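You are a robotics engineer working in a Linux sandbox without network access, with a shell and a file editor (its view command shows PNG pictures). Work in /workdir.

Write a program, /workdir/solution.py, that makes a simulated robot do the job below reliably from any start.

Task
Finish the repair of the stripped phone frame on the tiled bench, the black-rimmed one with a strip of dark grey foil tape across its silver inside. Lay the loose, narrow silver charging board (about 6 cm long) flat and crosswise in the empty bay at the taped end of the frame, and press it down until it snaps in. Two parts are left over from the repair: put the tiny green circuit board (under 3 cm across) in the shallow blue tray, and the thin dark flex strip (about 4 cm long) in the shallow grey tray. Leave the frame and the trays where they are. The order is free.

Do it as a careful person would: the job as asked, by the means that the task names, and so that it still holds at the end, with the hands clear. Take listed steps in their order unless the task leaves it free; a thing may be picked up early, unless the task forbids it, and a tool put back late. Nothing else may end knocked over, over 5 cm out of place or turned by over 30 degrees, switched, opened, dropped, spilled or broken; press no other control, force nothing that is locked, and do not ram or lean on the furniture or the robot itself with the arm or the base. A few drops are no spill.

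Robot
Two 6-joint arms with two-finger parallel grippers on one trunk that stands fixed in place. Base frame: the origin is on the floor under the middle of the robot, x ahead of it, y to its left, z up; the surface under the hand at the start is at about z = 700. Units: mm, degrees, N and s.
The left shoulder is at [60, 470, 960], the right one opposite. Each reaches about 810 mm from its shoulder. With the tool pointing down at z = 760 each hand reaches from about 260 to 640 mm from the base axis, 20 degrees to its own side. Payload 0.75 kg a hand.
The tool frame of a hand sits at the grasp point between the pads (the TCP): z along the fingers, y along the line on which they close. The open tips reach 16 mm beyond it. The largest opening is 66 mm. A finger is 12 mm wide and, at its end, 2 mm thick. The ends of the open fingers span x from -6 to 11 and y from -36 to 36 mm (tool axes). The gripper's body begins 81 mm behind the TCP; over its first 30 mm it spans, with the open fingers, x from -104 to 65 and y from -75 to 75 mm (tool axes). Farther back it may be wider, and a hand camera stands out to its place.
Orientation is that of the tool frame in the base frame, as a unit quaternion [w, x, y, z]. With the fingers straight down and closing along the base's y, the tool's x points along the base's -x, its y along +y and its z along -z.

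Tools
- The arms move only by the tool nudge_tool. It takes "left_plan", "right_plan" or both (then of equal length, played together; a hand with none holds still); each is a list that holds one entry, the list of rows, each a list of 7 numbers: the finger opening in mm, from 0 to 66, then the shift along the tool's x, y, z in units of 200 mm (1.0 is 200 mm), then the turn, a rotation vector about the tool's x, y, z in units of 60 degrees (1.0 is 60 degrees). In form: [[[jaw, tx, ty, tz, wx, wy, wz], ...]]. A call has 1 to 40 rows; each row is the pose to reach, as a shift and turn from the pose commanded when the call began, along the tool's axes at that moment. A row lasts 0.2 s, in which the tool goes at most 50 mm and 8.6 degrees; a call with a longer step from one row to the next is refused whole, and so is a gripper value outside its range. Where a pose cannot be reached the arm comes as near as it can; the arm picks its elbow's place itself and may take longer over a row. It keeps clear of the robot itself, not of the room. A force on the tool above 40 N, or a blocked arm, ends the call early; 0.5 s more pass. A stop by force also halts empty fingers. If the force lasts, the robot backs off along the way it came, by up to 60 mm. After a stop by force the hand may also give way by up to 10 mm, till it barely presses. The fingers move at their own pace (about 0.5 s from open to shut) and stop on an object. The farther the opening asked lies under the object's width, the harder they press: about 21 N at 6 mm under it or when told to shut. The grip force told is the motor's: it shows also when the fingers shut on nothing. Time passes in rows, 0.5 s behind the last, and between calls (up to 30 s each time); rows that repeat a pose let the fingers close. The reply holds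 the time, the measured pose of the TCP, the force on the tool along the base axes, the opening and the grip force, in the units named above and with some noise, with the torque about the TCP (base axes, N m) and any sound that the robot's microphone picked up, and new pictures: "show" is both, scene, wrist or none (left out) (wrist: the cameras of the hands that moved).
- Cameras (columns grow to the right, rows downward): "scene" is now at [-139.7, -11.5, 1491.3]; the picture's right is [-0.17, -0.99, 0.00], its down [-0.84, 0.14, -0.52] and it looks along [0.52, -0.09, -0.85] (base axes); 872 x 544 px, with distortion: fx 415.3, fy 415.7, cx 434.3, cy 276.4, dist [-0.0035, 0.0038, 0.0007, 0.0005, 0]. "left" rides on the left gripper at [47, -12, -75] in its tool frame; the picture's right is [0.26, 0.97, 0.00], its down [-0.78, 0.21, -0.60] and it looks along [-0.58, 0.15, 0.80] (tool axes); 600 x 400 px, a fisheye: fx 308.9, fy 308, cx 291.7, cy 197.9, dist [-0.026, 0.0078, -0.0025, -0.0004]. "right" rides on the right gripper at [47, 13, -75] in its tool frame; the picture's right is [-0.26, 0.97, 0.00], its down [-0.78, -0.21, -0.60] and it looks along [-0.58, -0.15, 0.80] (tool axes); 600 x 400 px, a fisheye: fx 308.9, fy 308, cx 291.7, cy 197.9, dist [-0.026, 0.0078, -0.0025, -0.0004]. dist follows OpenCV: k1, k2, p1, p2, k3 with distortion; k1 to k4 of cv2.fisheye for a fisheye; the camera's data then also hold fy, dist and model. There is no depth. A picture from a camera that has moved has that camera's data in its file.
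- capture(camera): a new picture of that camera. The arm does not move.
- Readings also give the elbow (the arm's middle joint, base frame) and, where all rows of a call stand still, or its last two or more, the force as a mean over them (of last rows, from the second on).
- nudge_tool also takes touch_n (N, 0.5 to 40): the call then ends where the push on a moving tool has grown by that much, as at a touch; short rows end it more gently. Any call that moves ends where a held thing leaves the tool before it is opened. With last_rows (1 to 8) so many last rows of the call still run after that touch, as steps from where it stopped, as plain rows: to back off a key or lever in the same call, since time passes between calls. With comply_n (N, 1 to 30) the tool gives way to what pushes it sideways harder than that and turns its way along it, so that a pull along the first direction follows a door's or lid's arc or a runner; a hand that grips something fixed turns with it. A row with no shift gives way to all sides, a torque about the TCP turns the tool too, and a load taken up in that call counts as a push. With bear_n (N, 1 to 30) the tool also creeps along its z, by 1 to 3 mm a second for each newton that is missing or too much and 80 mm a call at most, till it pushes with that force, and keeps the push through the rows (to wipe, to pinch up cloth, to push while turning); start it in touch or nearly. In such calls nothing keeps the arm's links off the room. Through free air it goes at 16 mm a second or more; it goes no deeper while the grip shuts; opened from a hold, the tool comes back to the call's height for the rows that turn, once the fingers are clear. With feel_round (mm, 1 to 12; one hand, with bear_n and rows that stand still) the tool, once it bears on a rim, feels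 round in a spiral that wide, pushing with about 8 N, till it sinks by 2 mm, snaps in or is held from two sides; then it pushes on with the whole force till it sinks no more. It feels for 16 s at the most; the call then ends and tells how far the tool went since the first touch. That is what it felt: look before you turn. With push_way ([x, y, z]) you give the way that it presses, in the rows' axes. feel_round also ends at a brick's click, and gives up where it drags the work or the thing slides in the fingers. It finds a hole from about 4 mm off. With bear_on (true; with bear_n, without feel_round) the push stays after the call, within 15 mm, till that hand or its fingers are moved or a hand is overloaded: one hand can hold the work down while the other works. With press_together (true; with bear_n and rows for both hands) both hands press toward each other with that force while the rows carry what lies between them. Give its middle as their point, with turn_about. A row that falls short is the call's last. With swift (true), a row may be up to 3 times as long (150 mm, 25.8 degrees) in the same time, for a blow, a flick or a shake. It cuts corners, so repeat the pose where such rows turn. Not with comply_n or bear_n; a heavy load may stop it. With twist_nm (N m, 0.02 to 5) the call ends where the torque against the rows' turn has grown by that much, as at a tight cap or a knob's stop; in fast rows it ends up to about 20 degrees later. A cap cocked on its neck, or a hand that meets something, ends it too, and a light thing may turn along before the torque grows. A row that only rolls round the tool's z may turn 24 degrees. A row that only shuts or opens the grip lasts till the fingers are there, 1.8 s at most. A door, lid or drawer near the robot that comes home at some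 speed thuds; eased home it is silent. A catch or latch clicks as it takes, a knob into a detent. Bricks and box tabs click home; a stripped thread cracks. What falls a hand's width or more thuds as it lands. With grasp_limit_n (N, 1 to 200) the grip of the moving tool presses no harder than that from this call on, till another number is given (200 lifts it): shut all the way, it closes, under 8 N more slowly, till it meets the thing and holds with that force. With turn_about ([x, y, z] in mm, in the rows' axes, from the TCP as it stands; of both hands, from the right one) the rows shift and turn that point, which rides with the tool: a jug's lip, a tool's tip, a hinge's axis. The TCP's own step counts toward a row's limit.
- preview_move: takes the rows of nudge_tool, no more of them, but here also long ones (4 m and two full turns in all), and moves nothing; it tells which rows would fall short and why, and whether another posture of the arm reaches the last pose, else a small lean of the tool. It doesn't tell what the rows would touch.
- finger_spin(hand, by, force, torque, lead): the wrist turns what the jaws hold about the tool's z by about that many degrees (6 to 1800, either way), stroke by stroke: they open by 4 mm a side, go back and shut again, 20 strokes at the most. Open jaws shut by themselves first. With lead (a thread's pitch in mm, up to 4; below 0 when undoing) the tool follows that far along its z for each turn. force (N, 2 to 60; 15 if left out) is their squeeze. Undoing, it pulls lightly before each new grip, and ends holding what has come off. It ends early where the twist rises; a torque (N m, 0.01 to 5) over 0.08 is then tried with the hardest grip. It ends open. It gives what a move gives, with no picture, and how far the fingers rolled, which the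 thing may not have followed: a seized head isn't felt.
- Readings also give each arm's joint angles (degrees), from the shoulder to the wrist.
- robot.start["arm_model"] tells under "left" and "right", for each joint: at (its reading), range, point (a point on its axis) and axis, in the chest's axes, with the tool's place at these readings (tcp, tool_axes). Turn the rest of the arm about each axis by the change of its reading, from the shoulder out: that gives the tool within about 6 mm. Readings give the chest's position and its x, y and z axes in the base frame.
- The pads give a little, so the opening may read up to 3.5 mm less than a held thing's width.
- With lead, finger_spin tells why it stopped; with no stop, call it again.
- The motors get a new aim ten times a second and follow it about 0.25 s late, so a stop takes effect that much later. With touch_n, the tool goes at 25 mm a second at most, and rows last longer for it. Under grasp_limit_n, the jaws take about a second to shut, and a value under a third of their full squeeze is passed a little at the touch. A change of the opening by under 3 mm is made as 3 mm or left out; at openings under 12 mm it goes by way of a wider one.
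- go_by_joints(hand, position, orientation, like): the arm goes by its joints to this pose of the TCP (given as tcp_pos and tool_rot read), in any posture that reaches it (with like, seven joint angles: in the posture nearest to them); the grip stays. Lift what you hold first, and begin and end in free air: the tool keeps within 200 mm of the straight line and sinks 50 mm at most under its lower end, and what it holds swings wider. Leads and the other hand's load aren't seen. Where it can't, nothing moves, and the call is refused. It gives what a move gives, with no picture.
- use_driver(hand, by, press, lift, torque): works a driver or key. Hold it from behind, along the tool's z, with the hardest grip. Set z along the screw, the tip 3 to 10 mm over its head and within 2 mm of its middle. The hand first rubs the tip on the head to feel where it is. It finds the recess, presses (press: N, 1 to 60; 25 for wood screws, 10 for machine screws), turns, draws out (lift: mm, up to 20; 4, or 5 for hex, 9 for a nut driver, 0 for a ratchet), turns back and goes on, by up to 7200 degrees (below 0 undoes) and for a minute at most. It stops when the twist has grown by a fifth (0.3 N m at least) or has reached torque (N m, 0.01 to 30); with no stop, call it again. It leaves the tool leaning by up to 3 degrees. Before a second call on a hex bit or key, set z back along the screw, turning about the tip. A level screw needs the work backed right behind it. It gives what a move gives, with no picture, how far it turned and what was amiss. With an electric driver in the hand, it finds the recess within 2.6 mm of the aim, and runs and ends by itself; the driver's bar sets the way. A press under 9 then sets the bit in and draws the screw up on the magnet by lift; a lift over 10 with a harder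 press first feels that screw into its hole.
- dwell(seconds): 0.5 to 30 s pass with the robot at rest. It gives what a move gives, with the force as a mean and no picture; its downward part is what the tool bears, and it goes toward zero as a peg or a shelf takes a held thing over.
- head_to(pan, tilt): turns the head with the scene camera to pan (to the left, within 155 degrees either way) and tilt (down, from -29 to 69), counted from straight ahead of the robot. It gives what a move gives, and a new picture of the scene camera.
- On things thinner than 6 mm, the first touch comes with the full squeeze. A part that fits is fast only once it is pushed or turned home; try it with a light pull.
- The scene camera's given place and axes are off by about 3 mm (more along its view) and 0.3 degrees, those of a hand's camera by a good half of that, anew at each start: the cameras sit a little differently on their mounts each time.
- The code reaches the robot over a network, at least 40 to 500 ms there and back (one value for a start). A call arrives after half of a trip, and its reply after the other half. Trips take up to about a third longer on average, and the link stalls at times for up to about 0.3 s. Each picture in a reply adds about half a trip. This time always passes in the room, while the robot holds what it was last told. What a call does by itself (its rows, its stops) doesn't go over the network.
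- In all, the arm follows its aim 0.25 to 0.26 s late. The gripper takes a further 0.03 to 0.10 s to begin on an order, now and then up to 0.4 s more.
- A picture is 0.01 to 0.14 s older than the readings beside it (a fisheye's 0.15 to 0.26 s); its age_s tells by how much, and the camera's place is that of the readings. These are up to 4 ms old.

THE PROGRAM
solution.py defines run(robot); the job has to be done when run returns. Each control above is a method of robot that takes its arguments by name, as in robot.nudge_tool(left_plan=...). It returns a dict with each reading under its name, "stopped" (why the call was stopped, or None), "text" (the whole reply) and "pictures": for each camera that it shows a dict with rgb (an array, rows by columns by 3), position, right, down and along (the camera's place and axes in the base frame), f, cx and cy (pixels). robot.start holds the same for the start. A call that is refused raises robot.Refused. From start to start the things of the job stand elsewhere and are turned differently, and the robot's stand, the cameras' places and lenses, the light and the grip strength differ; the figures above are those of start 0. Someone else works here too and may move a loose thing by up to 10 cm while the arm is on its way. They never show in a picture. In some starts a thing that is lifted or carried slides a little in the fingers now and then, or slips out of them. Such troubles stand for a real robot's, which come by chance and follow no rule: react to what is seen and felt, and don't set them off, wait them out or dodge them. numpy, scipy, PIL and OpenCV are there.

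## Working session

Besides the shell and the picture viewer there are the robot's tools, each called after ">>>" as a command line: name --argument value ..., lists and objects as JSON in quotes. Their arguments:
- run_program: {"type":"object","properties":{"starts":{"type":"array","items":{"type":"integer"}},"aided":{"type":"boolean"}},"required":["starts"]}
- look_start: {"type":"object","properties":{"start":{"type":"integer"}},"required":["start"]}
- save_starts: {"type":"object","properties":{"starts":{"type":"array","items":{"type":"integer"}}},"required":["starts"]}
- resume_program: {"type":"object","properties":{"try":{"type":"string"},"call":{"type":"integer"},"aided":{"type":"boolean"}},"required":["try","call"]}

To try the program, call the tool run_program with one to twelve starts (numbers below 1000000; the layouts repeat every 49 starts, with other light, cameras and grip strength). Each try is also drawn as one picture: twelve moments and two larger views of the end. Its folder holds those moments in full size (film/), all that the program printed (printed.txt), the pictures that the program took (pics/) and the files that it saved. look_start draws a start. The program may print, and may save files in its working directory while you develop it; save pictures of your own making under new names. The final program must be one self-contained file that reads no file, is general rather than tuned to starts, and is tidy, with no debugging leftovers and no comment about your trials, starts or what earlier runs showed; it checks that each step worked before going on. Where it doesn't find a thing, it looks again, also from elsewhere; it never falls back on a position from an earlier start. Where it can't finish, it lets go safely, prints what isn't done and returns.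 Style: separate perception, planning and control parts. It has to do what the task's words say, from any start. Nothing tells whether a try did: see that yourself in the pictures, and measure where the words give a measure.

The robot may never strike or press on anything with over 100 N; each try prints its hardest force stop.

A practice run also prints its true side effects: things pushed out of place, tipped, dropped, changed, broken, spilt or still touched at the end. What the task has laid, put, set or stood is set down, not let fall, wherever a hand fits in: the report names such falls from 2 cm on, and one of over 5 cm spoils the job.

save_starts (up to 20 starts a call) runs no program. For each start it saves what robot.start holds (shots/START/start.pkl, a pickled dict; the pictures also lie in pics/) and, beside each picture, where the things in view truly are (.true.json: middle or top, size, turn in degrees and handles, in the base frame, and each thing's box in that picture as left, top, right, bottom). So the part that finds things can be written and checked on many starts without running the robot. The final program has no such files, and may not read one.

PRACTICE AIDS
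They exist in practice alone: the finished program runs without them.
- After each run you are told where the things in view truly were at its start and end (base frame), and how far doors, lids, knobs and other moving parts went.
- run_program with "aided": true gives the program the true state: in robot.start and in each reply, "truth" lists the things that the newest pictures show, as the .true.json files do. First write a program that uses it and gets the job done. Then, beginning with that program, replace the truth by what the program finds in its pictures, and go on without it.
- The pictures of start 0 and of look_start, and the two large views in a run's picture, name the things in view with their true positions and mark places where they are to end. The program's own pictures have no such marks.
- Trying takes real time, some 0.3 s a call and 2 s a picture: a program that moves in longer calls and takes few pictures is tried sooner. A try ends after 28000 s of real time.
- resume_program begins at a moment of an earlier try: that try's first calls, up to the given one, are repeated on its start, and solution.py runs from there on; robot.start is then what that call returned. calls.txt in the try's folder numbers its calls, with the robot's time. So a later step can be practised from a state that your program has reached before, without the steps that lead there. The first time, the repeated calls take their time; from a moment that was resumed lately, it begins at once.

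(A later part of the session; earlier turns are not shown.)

```bash
cd /workdir && cat src/a_head.py src/b_shapes.py
```

```text
"""Finish the phone repair: snap the charging board into the frame and sort the two left-over parts.

Units are mm, degrees and N. Places are in the base frame, with the bench as a level plane.
The file has five parts: geometry, shapes, perception, planning and control; the job comes last.
"""
from contextlib import suppress
from copy import copy
from dataclasses import dataclass, replace
from itertools import product
from typing import NamedTuple

import cv2
import numpy as np
from scipy.ndimage import correlate1d, map_coordinates
from scipy.spatial.transform import Rotation

BENCH_Z = 700.0
TIP = np.array([3.8, 0.0, 16.0])   # middle between the fingers' ends, in the tool frame
TIP_HALF = 4.9                     # half the length of a finger's end along the tool's x
UP = np.array([0.0, 0.0, 1.0])


# ------------------------------------------------------------------ geometry

def turn(vector):
    """Rotation matrix of a rotation vector in degrees."""
    return cv2.Rodrigues(np.radians(np.asarray(vector, float)))[0]


def turn_vector(rot):
    return Rotation.from_matrix(rot).as_rotvec(degrees=True)


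def yawed(angle):
    return turn([0.0, 0.0, angle])


def yaw_of(rot):
    return np.degrees(np.arctan2(rot[1, 0], rot[0, 0]))


def heading(angle):
    return yawed(angle)[:, 0]


def wrap(angle, period=360.0):
    return (angle + period / 2) % period - period / 2


def hand_rotation(yaw, lean=0.0):
    """Fingers down, closing across the heading yaw; lean tips them forward along that heading."""
    return yawed(yaw) @ turn([0.0, -lean, 0.0]) @ np.diag([-1.0, 1.0, -1.0])


def tip_drop(lean):
    """How far the lowest corner of a leaning finger lies under the middle of its end."""
    return TIP_HALF * abs(np.sin(np.radians(lean)))


# ------------------------------------------------------------------ shapes

class Shape:
    """What a thing looks like from above, in its own frame.

    paint lists polygons with their colours as shares of the bench's colour, the outline first.
    edges lists straight edges as (start, end, foot, top), each with the darker side on its left:
    an upright wall that shows its foot to a camera on its bright side and its top to any other.
    """

    def __init__(self, name, height, paint, edges=(), spacing=1.0, period=360.0, thing=None):
        self.name, self.height, self.paint, self.period = name, height, paint, period
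        self.thing = thing or self   # the thing the right way up, if this is another side of it
        self.outline = np.array(paint[0][0], float)
        self.radius = np.linalg.norm(self.outline, axis=1).max()
        rows = []
        for start, end, foot, top in edges:
            start, end = np.array(start, float), np.array(end, float)
            length = np.linalg.norm(end - start)
            count = max(1, round(length / spacing))
            for part in (np.arange(count) + 0.8) / (count + 0.6):
                rows.append([*(start + part * (end - start)), *((end - start) / length), foot, top])
        rows = np.array(rows).reshape(-1, 6)
        self.spots, self.ways, self.foot, self.top = rows[:, :2], rows[:, 2:4], rows[:, 4], rows[:, 5]

    def corners(self):
        return np.array([(x, y, z) for x, y in self.outline for z in (0.0, self.height)])

    def drawing(self, yaw, step, half, ground):
        """The thing turned by yaw on a plain ground, and the cells that it covers."""
        size = 2 * half + 1
        colours, cover = np.full((4 * size, 4 * size, 3), ground, np.float32), np.zeros((4 * size, 4 * size), np.float32)
        for corners, colour in self.paint:
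            cells = 4 * (np.array(corners) @ yawed(yaw)[:2, :2].T / step + half) + 1.5
            cv2.fillPoly(colours, [np.round(16 * cells).astype(np.int32)], colour, shift=4)
            cv2.fillPoly(cover, [np.round(16 * cells).astype(np.int32)], 1.0, shift=4)
        return [cv2.resize(image, (size, size), interpolation=cv2.INTER_AREA) for image in (colours, cover)]

    def edges(self, eye):
        """Points on the edges as an eye in the thing's frame sees them, and their directions."""
        to_eye = eye[:2] - self.spots
        outside = to_eye[:, 0] * self.ways[:, 1] - to_eye[:, 1] * self.ways[:, 0] > 0
        points = np.column_stack([self.spots, np.where(outside, self.foot, self.top)])
        return points, np.column_stack([self.ways, np.zeros(len(points))])


def ring(corners, foot, top):
    """The edges of a dark polygon whose corners run anticlockwise."""
    return [(a, b, foot, top) for a, b in zip(corners, corners[1:] + corners[:1])]


def box(x0, x1, y0, y1):
    return [(x0, y0), (x1, y0), (x1, y1), (x0, y1)]


def disc(x, y, radius):
    return [(x + radius * np.cos(angle), y + radius * np.sin(angle)) for angle in np.arange(6) * np.pi / 3]


def rounded(half_x, half_y, cut):
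    x, y = half_x - cut, half_y - cut
    return [(-x, -half_y), (x, -half_y), (half_x, -y), (half_x, y), (x, half_y), (-x, half_y), (-half_x, y), (-half_x, -y)]


def mirrored(corners):
    return [(x, -y) for x, y in corners[::-1]]


def notched(inset):
    """The charging board's outline, drawn so far inside its edge."""
    corners = rounded(31.1 - inset, 8.05 - inset, 1.8)
    notch = [(11.5 - inset, inset - 8.05), (11.5 - inset, inset - 2.6), (20 + inset, inset - 2.6), (20 + inset, inset - 8.05)]
    return corners[:1] + notch + corners[1:]


BENCH, DARK = (1.0, 1.0, 1.0), (0.33, 0.34, 0.38)
STRIP_OUTLINE = [(-21.56, -3.16), (18.26, -3.0), (20.15, 2.36), (-17.64, 3.2)]
STRIP_PAD = [(-18.4, -0.1), (-13.7, 1.9), (-12.6, -1.1), (-17.2, -3.0)]
STRIP_EDGES, STRIP_BACK_EDGES = ring(STRIP_OUTLINE, 0.0, 1.3), ring(mirrored(STRIP_OUTLINE), 0.0, 1.3)
GREEN_LABEL = box(-6.6, -3.0, 2.6, 5.5)[::-1]
GREEN_OUTLINE = [(-14.61, 1.89), (-14.42, -4.93), (-8.87, -4.36), (-7.63, -9.61), (1.27, -12.67),
                 (12.34, -12.76), (12.34, 4.94), (8.93, 10.2), (-10.28, 9.47)]
BOARD_HOLES = [disc(-25.0, 3.0, 1.1), disc(24.9, 3.05, 1.1), disc(25.8, -3.4, 1.1)]
BOARD_EDGES = [((-28, -8.1), (11.6, -8.1)), ((11.6, -8.1), (11.6, -2.8)), ((11.6, -2.8), (20.2, -2.8)),
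               ((20.2, -2.8), (20.2, -8.1)), ((20.2, -8.1), (28, -8.1)), ((31.05, -5.5), (31.05, 5.5)),
               ((28, 8.1), (6, 8.1)), ((-6, 8.1), (-28, 8.1)), ((-31.05, 5.5), (-31.05, -5.5))]
PLATE_EDGES = [((10.3, -7.3), (-27, -7.3)), ((10.7, -2.5), (10.7, -6.5)), ((20.2, -2), (11.6, -2)), ((27.5, -7.25), (22, -7.25)),
               ((30, 4.5), (30, -4.5)), ((14, 7.2), (27.5, 7.2)), ((-27, 7.2), (-6, 7.2)), ((-30.2, -4.5), (-30.2, 4.5))]
HOLE_EDGES = [edge for hole in BOARD_HOLES for edge in ring(hole, 2.5, 2.5)]
TAPE = box(-47.0, -29.0, -28.0, 28.0)
RIM_EDGES = [((-68, -36.2), (68, -36.2)), ((75.2, -28), (75.2, 28)), ((68, 36.2), (-52, 36.2)), ((-75.2, -5), (-75.2, -28))]

STRIP = Shape("flex strip", 1.3, [(STRIP_OUTLINE, DARK), (STRIP_PAD, (1.0, 0.85, 0.5))],
              STRIP_EDGES + STRIP_EDGES[1::2] + ring(STRIP_PAD, 1.1, 1.1)[:2])
STRIP_BACK = Shape(STRIP.name, 1.3, [(mirrored(STRIP_OUTLINE), DARK)], STRIP_BACK_EDGES + STRIP_BACK_EDGES[1::2], thing=STRIP)
STRIP_ON_EDGE = Shape(STRIP.name, 5.8, [(box(-20, 20, -1.5, 1.5), DARK)], ring(box(-19.3, 19.3, -0.5, 0.5), 0.0, 5.8),
                      period=180.0, thing=STRIP)
GREEN = Shape("green board", 1.2,
              [(GREEN_OUTLINE, (0.4, 0.55, 0.35)), (box(-6.5, 0, -6.5, -1), DARK), (box(2, 9.5, -10, -2), DARK),
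               (GREEN_LABEL, BENCH)], ring(GREEN_OUTLINE, 0.0, 1.2) + ring(GREEN_LABEL, 1.1, 1.1))
GREEN_BACK = Shape(GREEN.name, 1.2, [(mirrored(GREEN_OUTLINE), (0.4, 0.55, 0.35))], ring(mirrored(GREEN_OUTLINE), 0.0, 1.2), thing=GREEN)
BOARD = Shape("charging board", 4.0,
              [(notched(0), (0.42, 0.45, 0.48)), (notched(0.9), (0.78, 0.83, 0.92)),
               (box(-22.5, -10, -3.7, 6.5), (1.0, 1.05, 1.15)), (box(-4.3, 4, 0.7, 7.7), (1.0, 1.05, 1.15)),
               (box(6, 12.7, 5, 8), DARK)] + [(hole, DARK) for hole in BOARD_HOLES],
              [(a, b, 0.0, 1.25) for a, b in BOARD_EDGES] + HOLE_EDGES, 1.2)
BOARD_FACE = Shape("charging board's face", 4.0, BOARD.paint, [(a, b, 1.1, 1.1) for a, b in PLATE_EDGES] + 2 * HOLE_EDGES, 1.2)
FRAME = Shape("phone frame", 4.6,
              [(rounded(75.2, 36.2, 4), DARK), (rounded(72.5, 33.5, 3), (0.95, 1.05, 1.1)),
               (box(-75.2, -52, -2, 36.2), (1.0, 1.05, 1.1)), (TAPE, DARK), (box(28, 72, -33, 33), (0.7, 0.77, 0.8))],
              ring(TAPE, 1.45, 1.45) * 2 + [(a, b, 0.0, 4.6) for a, b in RIM_EDGES], 4.0)
BLUE_TRAY = Shape("blue tray", 24.0, [(rounded(97, 67, 6), (0.15, 0.35, 0.65)), (rounded(86, 56, 4), (0.3, 0.65, 1.25))],
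                  period=180.0)
GREY_TRAY = Shape("grey tray", 24.0, [(rounded(97, 67, 6), (0.5, 0.55, 0.62)), (rounded(86, 56, 4), (0.95, 1.05, 1.3))],
                  period=180.0)
CAN = Shape("can, with a margin", 144.0, [(rounded(42, 42, 18), (0.8, 0.2, 0.2))])
STAND = Shape("robot's stand, with a margin", 142.0, [(box(-500, 184, -900, 900), DARK)])
LOOKS = {STRIP: (STRIP, STRIP_BACK, STRIP_ON_EDGE), GREEN: (GREEN, GREEN_BACK)}


class Fingers:
    """The outline of both fingertips at one opening, in the tool frame."""

    def __init__(self, gap):
        self.gap = gap

    def edges(self, eye):
        points, ways = [], []
        for side in (1, -1):
            y = self.gap / 2
            lines = [((8.7, y, 16), (-1.1, y, 16)), ((11.7, y + 8.4, 1), (8.7, y + 2.1, 16))]
            if abs(side * y - eye[1]) > 8:
                lines.append(((-1.1, y, 16), (-6.3, y + 1.4, 1)))
            for start, end in np.array(lines) * [1, side, 1]:
                points.append(start + np.linspace(0.12, 0.88, 10)[:, None] * (end - start))
                ways.append(np.tile(side * (end - start) / np.linalg.norm(end - start), (10, 1)))
        return np.vstack(points), np.vstack(ways)

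    def solids(self):
        """Corners of convex bodies that cover the fingers."""
        y = self.gap / 2
        blade = [(8.7, y, 16), (-1.1, y, 16), (8.7, y + 2.1, 16), (-1.1, y + 2.1, 16),
                 (19, y + 23, -34), (19, y + 2, -34), (-18.5, y + 4, -34), (-18.5, y + 23, -34)]
        root = [(x, y + out, z) for x in (-30, 21) for out in (2, 33) for z in (-36, -70)]
        return [np.array(body, float) * [1, side, 1] for body in (blade, root) for side in (1, -1)]


@dataclass
class Place:
    """Where a thing lies: its origin, its heading and the height of its underside."""
    shape: Shape
    x: float
    y: float
    yaw: float
    z: float = BENCH_Z

    @property
    def origin(self):
        return np.array([self.x, self.y, self.z])

    def point(self, x=0.0, y=0.0, z=0.0):
        return self.origin + yawed(self.yaw) @ [x, y, z]

    def local(self, points):
        return (np.asarray(points, float) - self.origin) @ yawed(self.yaw)

    def clearance(self, points):
        """Level distance from points to the thing's bounding box; negative inside it."""
        low, high = self.shape.outline.min(0), self.shape.outline.max(0)
        local = self.local(points)[..., :2]
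        over = np.maximum(low - local, local - high)
        return np.linalg.norm(np.maximum(over, 0), axis=-1) + np.minimum(over.max(-1), 0)


def distance(place, other):
    return np.hypot(place.x - other.x, place.y - other.y)


def is_near(place, other, reach, angle, period=360.0):
    return distance(place, other) < reach and abs(wrap(place.yaw - other.yaw, period)) < angle
```

```bash
cd /workdir && cat src/c_percept.py
```

```text
# ------------------------------------------------------------------ perception

NOISE = 0.03   # contrast that the bare bench shows
WORK_MIDDLE, WORK_RADIUS, WORK_X = np.array([420.0, 0.0]), 460.0, (190.0, 680.0)


@dataclass(frozen=True)
class Sign:
    """How a thing is told: the grid step and least likeness for a hand camera and for the head camera, the least
    share of its edges that must match, and the least sum of that and its likeness where it was not known to lie."""
    step: float
    likeness: float
    far_step: float
    far_likeness: float
    matched: float = 0.0
    evidence: float = 0.0


SIGNS = {STRIP: Sign(1.0, 0.5, 2.0, 0.55, 0.57, 1.48), GREEN: Sign(1.0, 0.45, 2.0, 0.5, 0.5, 1.13),
         BOARD: Sign(1.0, 0.38, 2.0, 0.3, 0.54, 1.2), FRAME: Sign(2.0, 0.35, 3.0, 0.5, 0.68),
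         BLUE_TRAY: Sign(4.0, 0.35, 5.0, 0.45), GREY_TRAY: Sign(4.0, 0.35, 5.0, 0.4)}
REACHES = (6, 4, 3, 2, 1.5, 1.5)   # pixels within which an edge is sought, round by round
# A fit may settle on edges that run beside the right ones. These shifts and turns lead on from there.
NEAR_MISSES = {STRIP: list(product((-5, 0, 5), (0,), (0, 180))),
               FRAME: sorted(product(range(-10, 11, 2), range(-10, 11, 2), (0,)), key=np.linalg.norm)}
TRAYS = (BLUE_TRAY, GREY_TRAY)
LARGE = (*TRAYS, FRAME)


class Picture:
    """One camera picture with its lens model and the camera's pose as the robot tells it."""

    def __init__(self, data):
        self.rgb = np.asarray(data["rgb"])
        self.grey = cv2.GaussianBlur(self.rgb.astype(np.float32).mean(2), (0, 0), 0.7)
        self.eye = np.array(data["position"], float)
        axes = np.array([data["right"], data["down"], data["along"]], float).T
        self.axes = Rotation.from_matrix(axes).as_matrix()
        self.focal = np.array([data["f"], data.get("fy", data["f"])])
        self.centre = np.array([data["cx"], data["cy"]])
        self.dist = np.array(data["dist"], float)
        self.fisheye = data["model"] == "fisheye"
        self.hidden = np.zeros(self.grey.shape, np.uint8)
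        if self.fisheye:
            rows, cols = np.indices(self.grey.shape)
            self.hidden[np.hypot(cols - self.centre[0], rows - self.centre[1]) > 0.985 * self.focal[0]] = 1

    def lens(self, points):
        """Pixels of points given in the camera's own frame."""
        x, y, z, k = points[..., 0], points[..., 1], points[..., 2], self.dist
        if self.fisheye:
            radius = np.maximum(np.hypot(x, y), 1e-9)
            angle = np.arctan2(radius, z)
            gain = angle * np.polyval([*k[3::-1], 1.0], angle ** 2) / radius
            u, v = x * gain, y * gain
        else:
            x, y = x / np.maximum(z, 1.0), y / np.maximum(z, 1.0)
            square = x * x + y * y
            gain = np.polyval([k[4], k[1], k[0], 1.0], square)
            u = x * gain + 2 * k[2] * x * y + k[3] * (square + 2 * x * x)
            v = y * gain + 2 * k[3] * x * y + k[2] * (square + 2 * y * y)
        return np.stack([u, v], -1) * self.focal + self.centre

    def pixels(self, points):
        return self.lens((np.asarray(points, float) - self.eye) @ self.axes)

    def shows(self, pixels):
        return map_coordinates(self.hidden, pixels.T[::-1], order=0, cval=1) == 0

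    def hide(self, corners):
        """Mask a convex body whose corners are given in the camera's own frame."""
        parts = np.linspace(0, 1, 8)[:, None, None, None]
        wires = (corners[:, None] * parts + corners[None] * (1 - parts)).reshape(-1, 3)
        hull = cv2.convexHull(np.clip(self.lens(wires), -3000, 3000).round().astype(np.int32))
        cv2.fillConvexPoly(self.hidden, hull, 1)
        cv2.polylines(self.hidden, [hull], True, 1, 5)

    def inside(self, edge):
        """The same picture with all that lies beyond the bench's front edge masked."""
        masked = copy(self)
        masked.hidden = self.hidden.copy()
        for y in self.eye[1] + np.arange(-120, 120, 30):
            patch = np.array([(*corner, BENCH_Z) for corner in box(edge - 40, edge, y, y + 30)])
            masked.hide((patch - self.eye) @ self.axes)
        return masked

    def top_view(self, middle, half, step, z):
        """The level plane at height z seen from above: colours, what is visible, and the grid's offsets."""
        offsets = np.arange(-int(half / step), int(half / step) + 1) * step
        xs, ys = np.meshgrid(middle[0] + offsets, middle[1] + offsets)
        at = self.pixels(np.dstack([xs, ys, np.full_like(xs, z)])).astype(np.float32)
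        spread = np.linalg.norm(at[len(at) // 2, len(at) // 2] - at[len(at) // 2, len(at) // 2 + 1])
        colours = cv2.remap(cv2.GaussianBlur(self.rgb, (0, 0), 0.35 * spread), at, None, cv2.INTER_LINEAR)
        hidden = cv2.remap(self.hidden, at, None, cv2.INTER_NEAREST, borderValue=1)
        return colours, cv2.dilate(hidden, np.ones((3, 3), np.uint8)) == 0, offsets

    def colours(self, points):
        """Colours at those of the points that are visible."""
        at = self.pixels(points)
        at = at[self.shows(at)].round().astype(int)
        return self.rgb[at[:, 1], at[:, 0]].astype(float)


def find_steps(picture, pixels, normals, reach):
    """Along each normal, the offset and the height of the strongest step from dark to bright."""
    offsets = np.arange(-reach - 1, reach + 1.01, 0.5)
    at = pixels[:, None] + offsets[None, :, None] * normals[:, None]
    profile = map_coordinates(picture.grey, [at[..., 1], at[..., 0]], order=1, mode="nearest")
    slope, offsets = profile[:, 2:] - profile[:, :-2], offsets[1:-1]
    best = np.argmax((slope * np.exp(-0.35 * (offsets / reach) ** 2))[:, 1:-1], 1) + 1
    before, peak, after = (slope[np.arange(len(best)), best + k] for k in (-1, 0, 1))
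    shift = 0.5 * (before - after) / np.minimum(before - 2 * peak + after, -1e-6)
    return offsets[best] + 0.5 * np.clip(shift, -1, 1), np.where((peak >= before) & (peak >= after), peak, 0.0)


@dataclass
class Fit:
    values: np.ndarray
    covariance: np.ndarray
    seen: float      # share of the shape's edge points that the picture shows
    matched: float   # share of those that lie on an edge of the picture


class Sighting(NamedTuple):
    place: Place
    fit: Fit
    likeness: float

    def merit(self):
        """How well it is borne out; a thing is likelier to lie the right way up."""
        shape = self.place.shape
        return self.fit.matched * min(self.fit.seen / 0.7, 1.0) * (1.0 if shape is shape.thing else 0.9) + 0.7 * self.likeness * (shape is not FRAME)


def fit_edges(picture, shape, pose, prior, covariance, reaches, start=None):
    """Adjust values, from start or from their Gaussian prior, until the shape's edges lie on those of the picture.

    pose(values) gives the shape's rotation and origin in the camera's frame.
    """
    values, stiffness = np.array(prior if start is None else start), np.linalg.inv(covariance)

    def project(trial, points):
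        rot, origin = pose(trial)
        return picture.lens(points @ rot.T + origin)

    for reach in reaches:
        rot, origin = pose(values)
        points, ways = shape.edges(-rot.T @ origin)
        pixels = project(values, points)
        along = project(values, points + 0.1 * ways) - pixels
        normals = along[:, ::-1] * [-1, 1] / np.linalg.norm(along, axis=1, keepdims=True)
        offsets, heights = find_steps(picture, pixels, normals, reach)
        seen = picture.shows(pixels)
        used = seen & (heights > 2.5)
        found = pixels + offsets[:, None] * normals
        slopes = np.array([((project(values + 1e-3 * unit, points) - pixels) * normals).sum(1) / 1e-3
                           for unit in np.eye(len(values))]).T
        scale = max(0.35, reach / 4)
        for _ in range(5):
            misses = ((project(values, points) - found) * normals).sum(1)
            weights = used / (1 + (misses / scale) ** 2) / (1.4 * scale) ** 2
            information = slopes.T @ (slopes * weights[:, None]) + stiffness
            values -= np.linalg.solve(information, slopes.T @ (weights * misses) + stiffness @ (values - prior))
    matched = (used & (np.abs(misses) < 0.7)).sum() / max(seen.sum(), 1)
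    return Fit(values, np.linalg.inv(information), seen.mean(), matched)


def contrasts(colours, visible, reach):
    """Brightness and two hues of each cell against its surroundings, which takes out shade and glare."""
    mix = np.array([[1 / 3, 1 / 3, 1 / 3], [1.2, 0.0, -1.2], [-1.0, 2.0, -1.0]], np.float32)
    weight = visible.astype(np.float32)[..., None]
    values = cv2.GaussianBlur(np.log(colours + 0.08) @ mix.T, (0, 0), 0.6) * weight
    around = cv2.GaussianBlur(values, (0, 0), reach) / (cv2.GaussianBlur(weight, (0, 0), reach)[..., None] + 1e-3)
    return (values - around) * weight


def candidates(picture, shape, middle, radius, step, count, z=BENCH_Z, ground=BENCH):
    """The places within radius of middle that look most like the shape, as (likeness, place), best first."""
    reach = max(0.12 * shape.radius / step, 2.0)
    half = int(shape.radius / step + 1.5 * reach) + 1
    yaws = np.linspace(0, shape.period, int(np.radians(shape.period) * shape.radius / (2 * step)) + 6, endpoint=False)
    colours, visible, offsets = picture.top_view(middle, radius + (half + 1) * step, step, z + 0.4 * shape.height)
    field = contrasts(colours.astype(np.float32) / 130, visible, reach)
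    energy, scores = (field ** 2).sum(2) + NOISE ** 2, []
    for yaw in yaws:
        drawing, cover = shape.drawing(yaw, step, half, ground)
        zone = (cv2.GaussianBlur(cover, (0, 0), reach) > 0.06).astype(np.float32)
        pattern = contrasts(drawing, np.ones(cover.shape, bool), reach) * zone[..., None]
        pattern /= np.linalg.norm(pattern)
        shown = cv2.matchTemplate(visible.astype(np.float32), (pattern ** 2).sum(2), cv2.TM_CCORR) if picture.fisheye else 1.0
        scores.append(cv2.matchTemplate(field, pattern, cv2.TM_CCORR)
                      / np.sqrt(cv2.matchTemplate(energy, zone, cv2.TM_CCORR) * np.maximum(shown, 0.55)))
    scores, found = np.array(scores), []
    near = max(2, int(0.4 * shape.radius / step))
    for _ in range(count):
        k, row, col = np.unravel_index(scores.argmax(), scores.shape)
        place = Place(shape, middle[0] + offsets[col + half], middle[1] + offsets[row + half], yaws[k], z)
        found.append((float(scores[k, row, col]), place))
        alike = np.abs(wrap(yaws - yaws[k], shape.period)) < 100
        scores[alike, max(0, row - near):row + near + 1, max(0, col - near):col + near + 1] = 0
    return found


def edge_candidates(picture, shape, middle, radius, z, least):
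    """The places within radius of middle at which a shape's edges meet those of the picture best, whatever the ground."""
    step, found = 0.5, []
    half = int(shape.radius / step) + 1
    colours, visible, offsets = picture.top_view(middle, radius + (half + 1) * step, step, z + shape.top.mean())
    grey = cv2.GaussianBlur(np.log(colours.mean(2, dtype=np.float32) + 10), (0, 0), 1.0)
    slopes = np.dstack(np.gradient(grey)[::-1]) * visible[..., None]
    slopes /= np.linalg.norm(slopes, axis=2, keepdims=True) + 0.04
    for yaw in range(0, 360, 2):
        rot, pattern = yawed(yaw)[:2, :2], np.zeros((2 * half + 1, 2 * half + 1, 2), np.float32)
        cols, rows = (shape.spots @ rot.T / step + half).round().astype(int).T
        np.add.at(pattern, (rows, cols), (shape.ways[:, ::-1] * [1, -1]) @ rot.T / len(rows))
        scores = cv2.matchTemplate(slopes, pattern, cv2.TM_CCORR)
        row, col = np.unravel_index(scores.argmax(), scores.shape)
        found.append((scores[row, col], Place(shape, middle[0] + offsets[col + half], middle[1] + offsets[row + half], yaw, z)))
    found.sort(key=lambda option: -option[0])
    trace("edge likeness", [(round(float(a), 2), round(p.x), round(p.y), round(p.yaw)) for a, p in found[:4]])
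    return [place for likeness, place in found[:5] if likeness > least]


def find_bench_edge(picture, y, low, high):
    """The bench's front edge between two values of x: where it crosses y and its slant in degrees, or None.

    Narrow strips of the top view vote for each sharp step in them, and the straight line with most votes wins.
    """
    step, middle = (picture.eye[2] - BENCH_Z) / 260, (low + high) / 2
    colours, visible, offsets = picture.top_view((middle, y), max(high - middle, 150 * step) + 12 * step, step, BENCH_Z)

    def strips(cells):
        return cells[:len(cells) // 8 * 8].reshape(-1, 8, *cells.shape[1:]).mean(1)

    seen = cv2.erode((strips(visible) == 1).astype(np.uint8), np.ones((1, 13), np.uint8)).astype(float)
    side = np.array([1.0, 1.0, 0.3, -0.2, -0.3, -0.27])
    sharp = (correlate1d(strips(np.log(colours + 12.0)), np.r_[-side[::-1], 0.0, side], axis=1) ** 2).sum(2)
    slants = np.arange(-12, 12.01, 0.2)
    cols = np.arange(len(offsets)) + np.outer(np.tan(np.radians(slants)), strips(offsets) / step)[..., None]
    rows = np.broadcast_to(np.arange(len(seen))[:, None], cols.shape)
    votes, voters = (map_coordinates(cells, [rows, cols], order=1).sum(1) for cells in (seen * sharp / (sharp + 0.0225), seen))
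    scores = votes / (voters + 3) * (np.abs(offsets) <= high - middle)
    k, col = np.unravel_index(scores.argmax(), scores.shape)
    # Where the bench's front face shows, its lower edge makes a second line a little farther out.
    inner = scores[max(0, k - 4):k + 5].max(0) * (offsets > offsets[col] + 2.5) * (offsets < offsets[col] + 12)
    crossing = middle + offsets[inner.argmax() if inner.max() > 0.8 * scores[k, col] else col]
    trace("edge", scores[k, col], middle + offsets[col], inner.max(), crossing, slants[k])
    return (crossing, slants[k]) if scores[k, col] > 0.5 else None


class HandEye:
    """A hand camera, and the running estimate of how far the hand truly lies from its readings.

    The error is a shift of the fingertips and a turn about them. Every thing that is seen lying
    on the level bench tells the tilt and the height of the hand, and so improves it.
    """

    def __init__(self, side, start):
        picture = Picture(start["pictures"][side])
        tcp, rot = tool_reading(start, side)
        self.side = side
        self.given_eye, self.mount_axes = rot.T @ (picture.eye - tcp), rot.T @ picture.axes
        self.mount_eye, self.calibration = self.given_eye, 0.5
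        self.calibrate(picture, start[side + "_finger_gap"])
        self.error = np.zeros(6)
        self.covariance = np.diag(np.square([1.0, 1.0, 5.0, 3.0, 3.0, 3.0]))
        self.last_tip, self.last_rot = tcp, rot

    def calibrate(self, picture, gap):
        """Find the camera's true place on the hand from the wide open fingertips; the best picture counts."""
        fit = fit_edges(picture, Fingers(gap), lambda values: (self.mount_axes.T, -self.mount_axes.T @ values),
                        self.given_eye, np.eye(3) * 16.0, (14, 9, 5, 3, 2, 2))
        if fit.matched > self.calibration:
            self.mount_eye, self.calibration = fit.values, fit.matched

    def true_pose(self, tip, rot, error=None):
        error = self.error if error is None else error
        return tip + error[:3], turn(error[3:]) @ rot

    def read_pose(self, tip, rot):
        return tip - self.error[:3], turn(self.error[3:]).T @ rot

    def picture(self, reply):
        """The hand's picture in a reply, with the fingers masked."""
        picture, gap = Picture(reply["pictures"][self.side]), reply[self.side + "_finger_gap"]
        if gap > 60 and self.calibration < 0.8:
            self.calibrate(picture, gap)
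        picture.read_rot = picture.axes @ self.mount_axes.T
        picture.read_tip = np.array(reply[self.side + "_tcp_pos"]) + picture.read_rot @ TIP
        for body in Fingers(gap).solids():
            picture.hide((body - self.mount_eye) @ self.mount_axes)
        way = np.linalg.norm(picture.read_tip - self.last_tip) / 100 + np.linalg.norm(turn_vector(picture.read_rot @ self.last_rot.T)) / 15
        self.last_tip, self.last_rot = picture.read_tip, picture.read_rot
        self.covariance = self.covariance + np.diag(
            np.square([0.05, 0.05, 0.5, 0.08, 0.08, 0.1]) + way * np.square([0.1, 0.1, 1.5, 0.6, 0.6, 0.3]))
        self.aim(picture)
        return picture

    def camera_pose(self, picture, error):
        tip, rot = self.true_pose(picture.read_tip, picture.read_rot, error)
        return tip + rot @ (self.mount_eye - TIP), rot @ self.mount_axes

    def aim(self, picture):
        picture.eye, picture.axes = self.camera_pose(picture, self.error)

    def fit(self, picture, guess, reaches, earlier=None):
        """Fit the hand's error, from where an earlier fit left it, and the place of a level thing; nothing is kept yet."""
        def pose(values):
            eye, axes = self.camera_pose(picture, values[:6])
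            return axes.T @ yawed(values[8]), axes.T @ ([values[6], values[7], guess.z] - eye)

        covariance, prior = np.diag(np.square([0.0] * 6 + [8.0, 8.0, 6.0])), np.r_[self.error, guess.x, guess.y, guess.yaw]
        covariance[:6, :6] = self.covariance
        fit = fit_edges(picture, guess.shape, pose, prior, covariance, reaches, earlier and np.r_[earlier.values[:6], prior[6:]])
        return Place(guess.shape, *fit.values[6:], guess.z), fit

    def keep(self, picture, fit):
        self.error, self.covariance = fit.values[:6], fit.covariance[:6, :6]
        self.aim(picture)

    def correct(self, index, change, doubt):
        """Take in a measurement, with so much doubt, by which one of the error's values should change."""
        gain = self.covariance[index] / (self.covariance[index, index] + doubt ** 2)
        self.error = self.error + gain * change
        self.covariance = self.covariance - np.outer(gain, self.covariance[index])

    def bench_edge(self, picture, low, high):
        """The x of the bench's front edge, or None. The edge runs along y, and so tells the hand's heading."""
        self.aim(picture)
        tip = self.true_pose(picture.read_tip, picture.read_rot)[0]
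        line = find_bench_edge(picture, tip[1], low, high)
        if line is None:
            return None
        self.correct(5, line[1], 0.8)
        self.aim(picture)
        return tip[0] + (line[0] - tip[0]) * np.cos(np.radians(line[1]))

    def sightings(self, picture, known, found):
        """Fits of a thing from where it was known to lie and from the places (likeness, place) that look like it."""
        def sighting(guess, reaches, earlier=None):
            place, fit = self.fit(picture, guess, reaches, earlier)
            likeness = max([likeness for likeness, other in found if is_near(place, other, 9, 15, 180)] + [SIGNS[thing].likeness])
            return Sighting(place, fit, likeness)

        thing, tried = known.shape.thing, []
        for wider in ((), (9, 6), (12, 9)) if thing in (BOARD, FRAME) else ((),):
            tried += [sighting(guess, wider + REACHES) for guess in [place for _, place in found] + [known]]
            best = max(tried, key=Sighting.merit)
            if best.fit.matched > 0.8:
                break
        for x, y, flip in NEAR_MISSES.get(thing, ()):
            guess = Place(known.shape, *best.place.point(x, y)[:2], best.place.yaw + flip, known.z)
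            tried.append(sighting(guess, REACHES, best.fit))
            if thing is FRAME and tried[-1].fit.matched > 0.82:
                break
        return tried

    def locate(self, picture, known, radius, free, ground=BENCH):
        """Where a thing lies now, given where it was last seen; None if the picture does not show it.

        free(place) tells whether it can lie there. It may have fallen on another side.
        """
        thing, tried = known.shape.thing, []
        sign = SIGNS[thing]
        for shape in LOOKS.get(thing, [thing]):
            found = candidates(picture, shape, known.origin, radius, sign.step, 4, known.z, ground)
            trace('likeness', shape.name, [(round(a, 2), round(p.x), round(p.y), round(p.yaw)) for a, p in found])
            found = [(likeness, place) for likeness, place in found if likeness > sign.likeness and free(place)]
            if not len(shape.spots):
                return found[0][1] if found else None
            tried += self.sightings(picture, replace(known, shape=shape), found)
            place, fit, likeness = max(tried, key=Sighting.merit)
            trace("locate", LOOKS.get(thing, [thing]).index(place.shape), place, "like", likeness, "seen", fit.seen, "matched", fit.matched, fit.values[2:5], np.sqrt(np.diag(fit.covariance))[2:5])
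            if fit.matched > 0.77:
                break
        credible = is_near(place, known, 5, 5) or likeness + fit.matched > sign.evidence
        if credible and fit.matched > sign.matched and fit.seen > (0.3 if thing is FRAME else 0.4) and (thing is not BOARD or free(place)):
            self.keep(picture, fit)
            return place
        self.covariance = self.covariance + np.diag(np.square([0.0, 0.0, 1.5, 0.8, 0.8, 0.0]))
        return None

    def track_board(self, picture, guesses, doubt, least):
        """Fit the charging board's pose near the likeliest of the guesses (rotation, origin), and mask it.

        Gives its rotation and origin, or None. Only its bright face is used, which shows on any ground.
        doubt tells how well its height and its tilt are known, least what share of its edges must match.
        """
        spread, best = np.diag(np.square([2.0, 2.0, 0.7 * doubt, 2.0 * doubt, 2.0 * doubt, 3.0])), None
        for rot, origin in guesses:
            def in_camera(values, rot=rot, origin=origin):
                return picture.axes.T @ rot @ turn(values[3:]), picture.axes.T @ (origin + rot @ values[:3] - picture.eye)

            fit = fit_edges(picture, BOARD_FACE, in_camera, np.zeros(6), spread, (4, 3, 2, 1.5, 1.5))
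            if fit.seen > 0.3 and (best is None or fit.matched > best[0].matched + 0.05):
                best = fit, *in_camera(fit.values)
            if best and best[0].matched > 0.75:
                break
        trace("track", best and (best[0].values, best[0].seen, best[0].matched))
        if best is None or best[0].matched < least:
            return None
        _, facing, at = best
        picture.hide(BOARD.corners() @ facing.T + at)
        return picture.axes @ facing, picture.eye + picture.axes @ at

    def locate_on_frame(self, picture, middle, radius):
        """Where the charging board lies on the frame, within radius of middle; None if the picture does not show it."""
        least = 0.3 if radius < 30 else np.interp(picture.eye[2] - BENCH_Z, (140.0, 180.0), (0.48, 0.38))
        found = edge_candidates(picture, BOARD_FACE, middle, radius, BENCH_Z + 2.5, least)
        pose = self.track_board(picture, [(yawed(place.yaw), place.origin) for place in found], 2.5, 0.55)
        return pose and Place(BOARD, *pose[1][:2], yaw_of(pose[0]), max(pose[1][2], BENCH_Z + 1))


def poses_near(rot, origin, slack):
    """A pose and its neighbours up to slack mm away in its own plane, the nearest first."""
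    shifts = sorted(product(range(-slack, slack + 1, 2), repeat=2), key=np.linalg.norm)
    return [(rot, origin + rot @ [x, y, 0.0]) for x, y in shifts]


class BoardInHand:
    """The charging board's pose in the fingers, followed by sight as it may slide there."""

    def __init__(self, place, tip, rot):
        self.rot, self.origin = rot.T @ yawed(place.yaw), rot.T @ (place.origin - tip)

    def pose(self, tip, rot):
        return rot @ self.rot, tip + rot @ self.origin

    def hand_pose(self, place, height):
        """The pose of the hand that holds the board level, so high over a place."""
        rot = yawed(place.yaw) @ self.rot.T
        return place.origin + height * UP - rot @ self.origin, rot

    def follow(self, eye, picture):
        """Take in a picture, and tell whether the board shows in it. Its height and tilt show less well and count half."""
        facing, at = self.pose(*eye.true_pose(picture.read_tip, picture.read_rot))
        seen = eye.track_board(picture, poses_near(facing, at, 4), 1.0, 0.5)
        if seen:
            self.origin = self.origin + self.rot @ ((seen[1] - at) @ facing * [1.0, 1.0, 0.4])
            self.rot = self.rot @ turn(turn_vector(facing.T @ seen[0]) * [0.3, 0.4, 1.0])
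        return seen is not None


def survey(picture):
    """The likely places of each thing in a picture of the head camera, best first."""
    likely = {}
    for shape in (*LARGE, GREEN, STRIP, BOARD):
        sign = SIGNS[shape]
        found = candidates(picture, shape, WORK_MIDDLE, WORK_RADIUS, sign.far_step, 3 if shape in LARGE else 12)
        taken = [places[0] for other, places in likely.items() if places and other in LARGE]
        trace("survey", [(round(a, 2), round(p.x), round(p.y)) for a, p in found[:5]])
        likely[shape] = [place for likeness, place in found
                         if likeness > sign.far_likeness and WORK_X[0] < place.x < WORK_X[1]
                         and all(other.clearance(place.origin) > 0 for other in taken)
                         and (shape in LARGE or lies_free(picture, place))][:3]
    return likely


def lies_free(picture, place):
    """Whether the bright bench shows on most sides of a place."""
    around = np.array([place.origin + (place.shape.radius + 6) * heading(angle) for angle in range(0, 360, 15)])
    colours, _, _ = picture.top_view(WORK_MIDDLE, 200, 10.0, BENCH_Z)
    brightness = picture.colours(around).mean(1)
    return (brightness > 0.5 * np.percentile(colours.mean(2), 70)).sum() > 0.7 * len(around)


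def find_cans(picture):
    """The places of upright red cans in a picture of the head camera."""
    votes = []
    for height in np.linspace(-10, 110, 8):
        colours, visible, offsets = picture.top_view(WORK_MIDDLE, 620, 6.0, BENCH_Z + height)
        votes.append(visible & (colours[..., 0] > 1.8 * colours[..., 1:].max(2) + 5))
    score, cans = cv2.blur(np.mean(votes, 0), (7, 7)), []
    while score.max() > 0.35 and len(cans) < 3:
        row, col = np.unravel_index(score.argmax(), score.shape)
        cans.append(Place(CAN, WORK_MIDDLE[0] + offsets[col], WORK_MIDDLE[1] + offsets[row], 0.0))
        cv2.circle(score, (int(col), int(row)), 25, 0.0, -1)
    return cans


def tool_reading(reply, side):
    w, x, y, z = reply[side + "_tool_rot"]
    return np.array(reply[side + "_tcp_pos"], float), Rotation.from_quat([x, y, z, w]).as_matrix()
```

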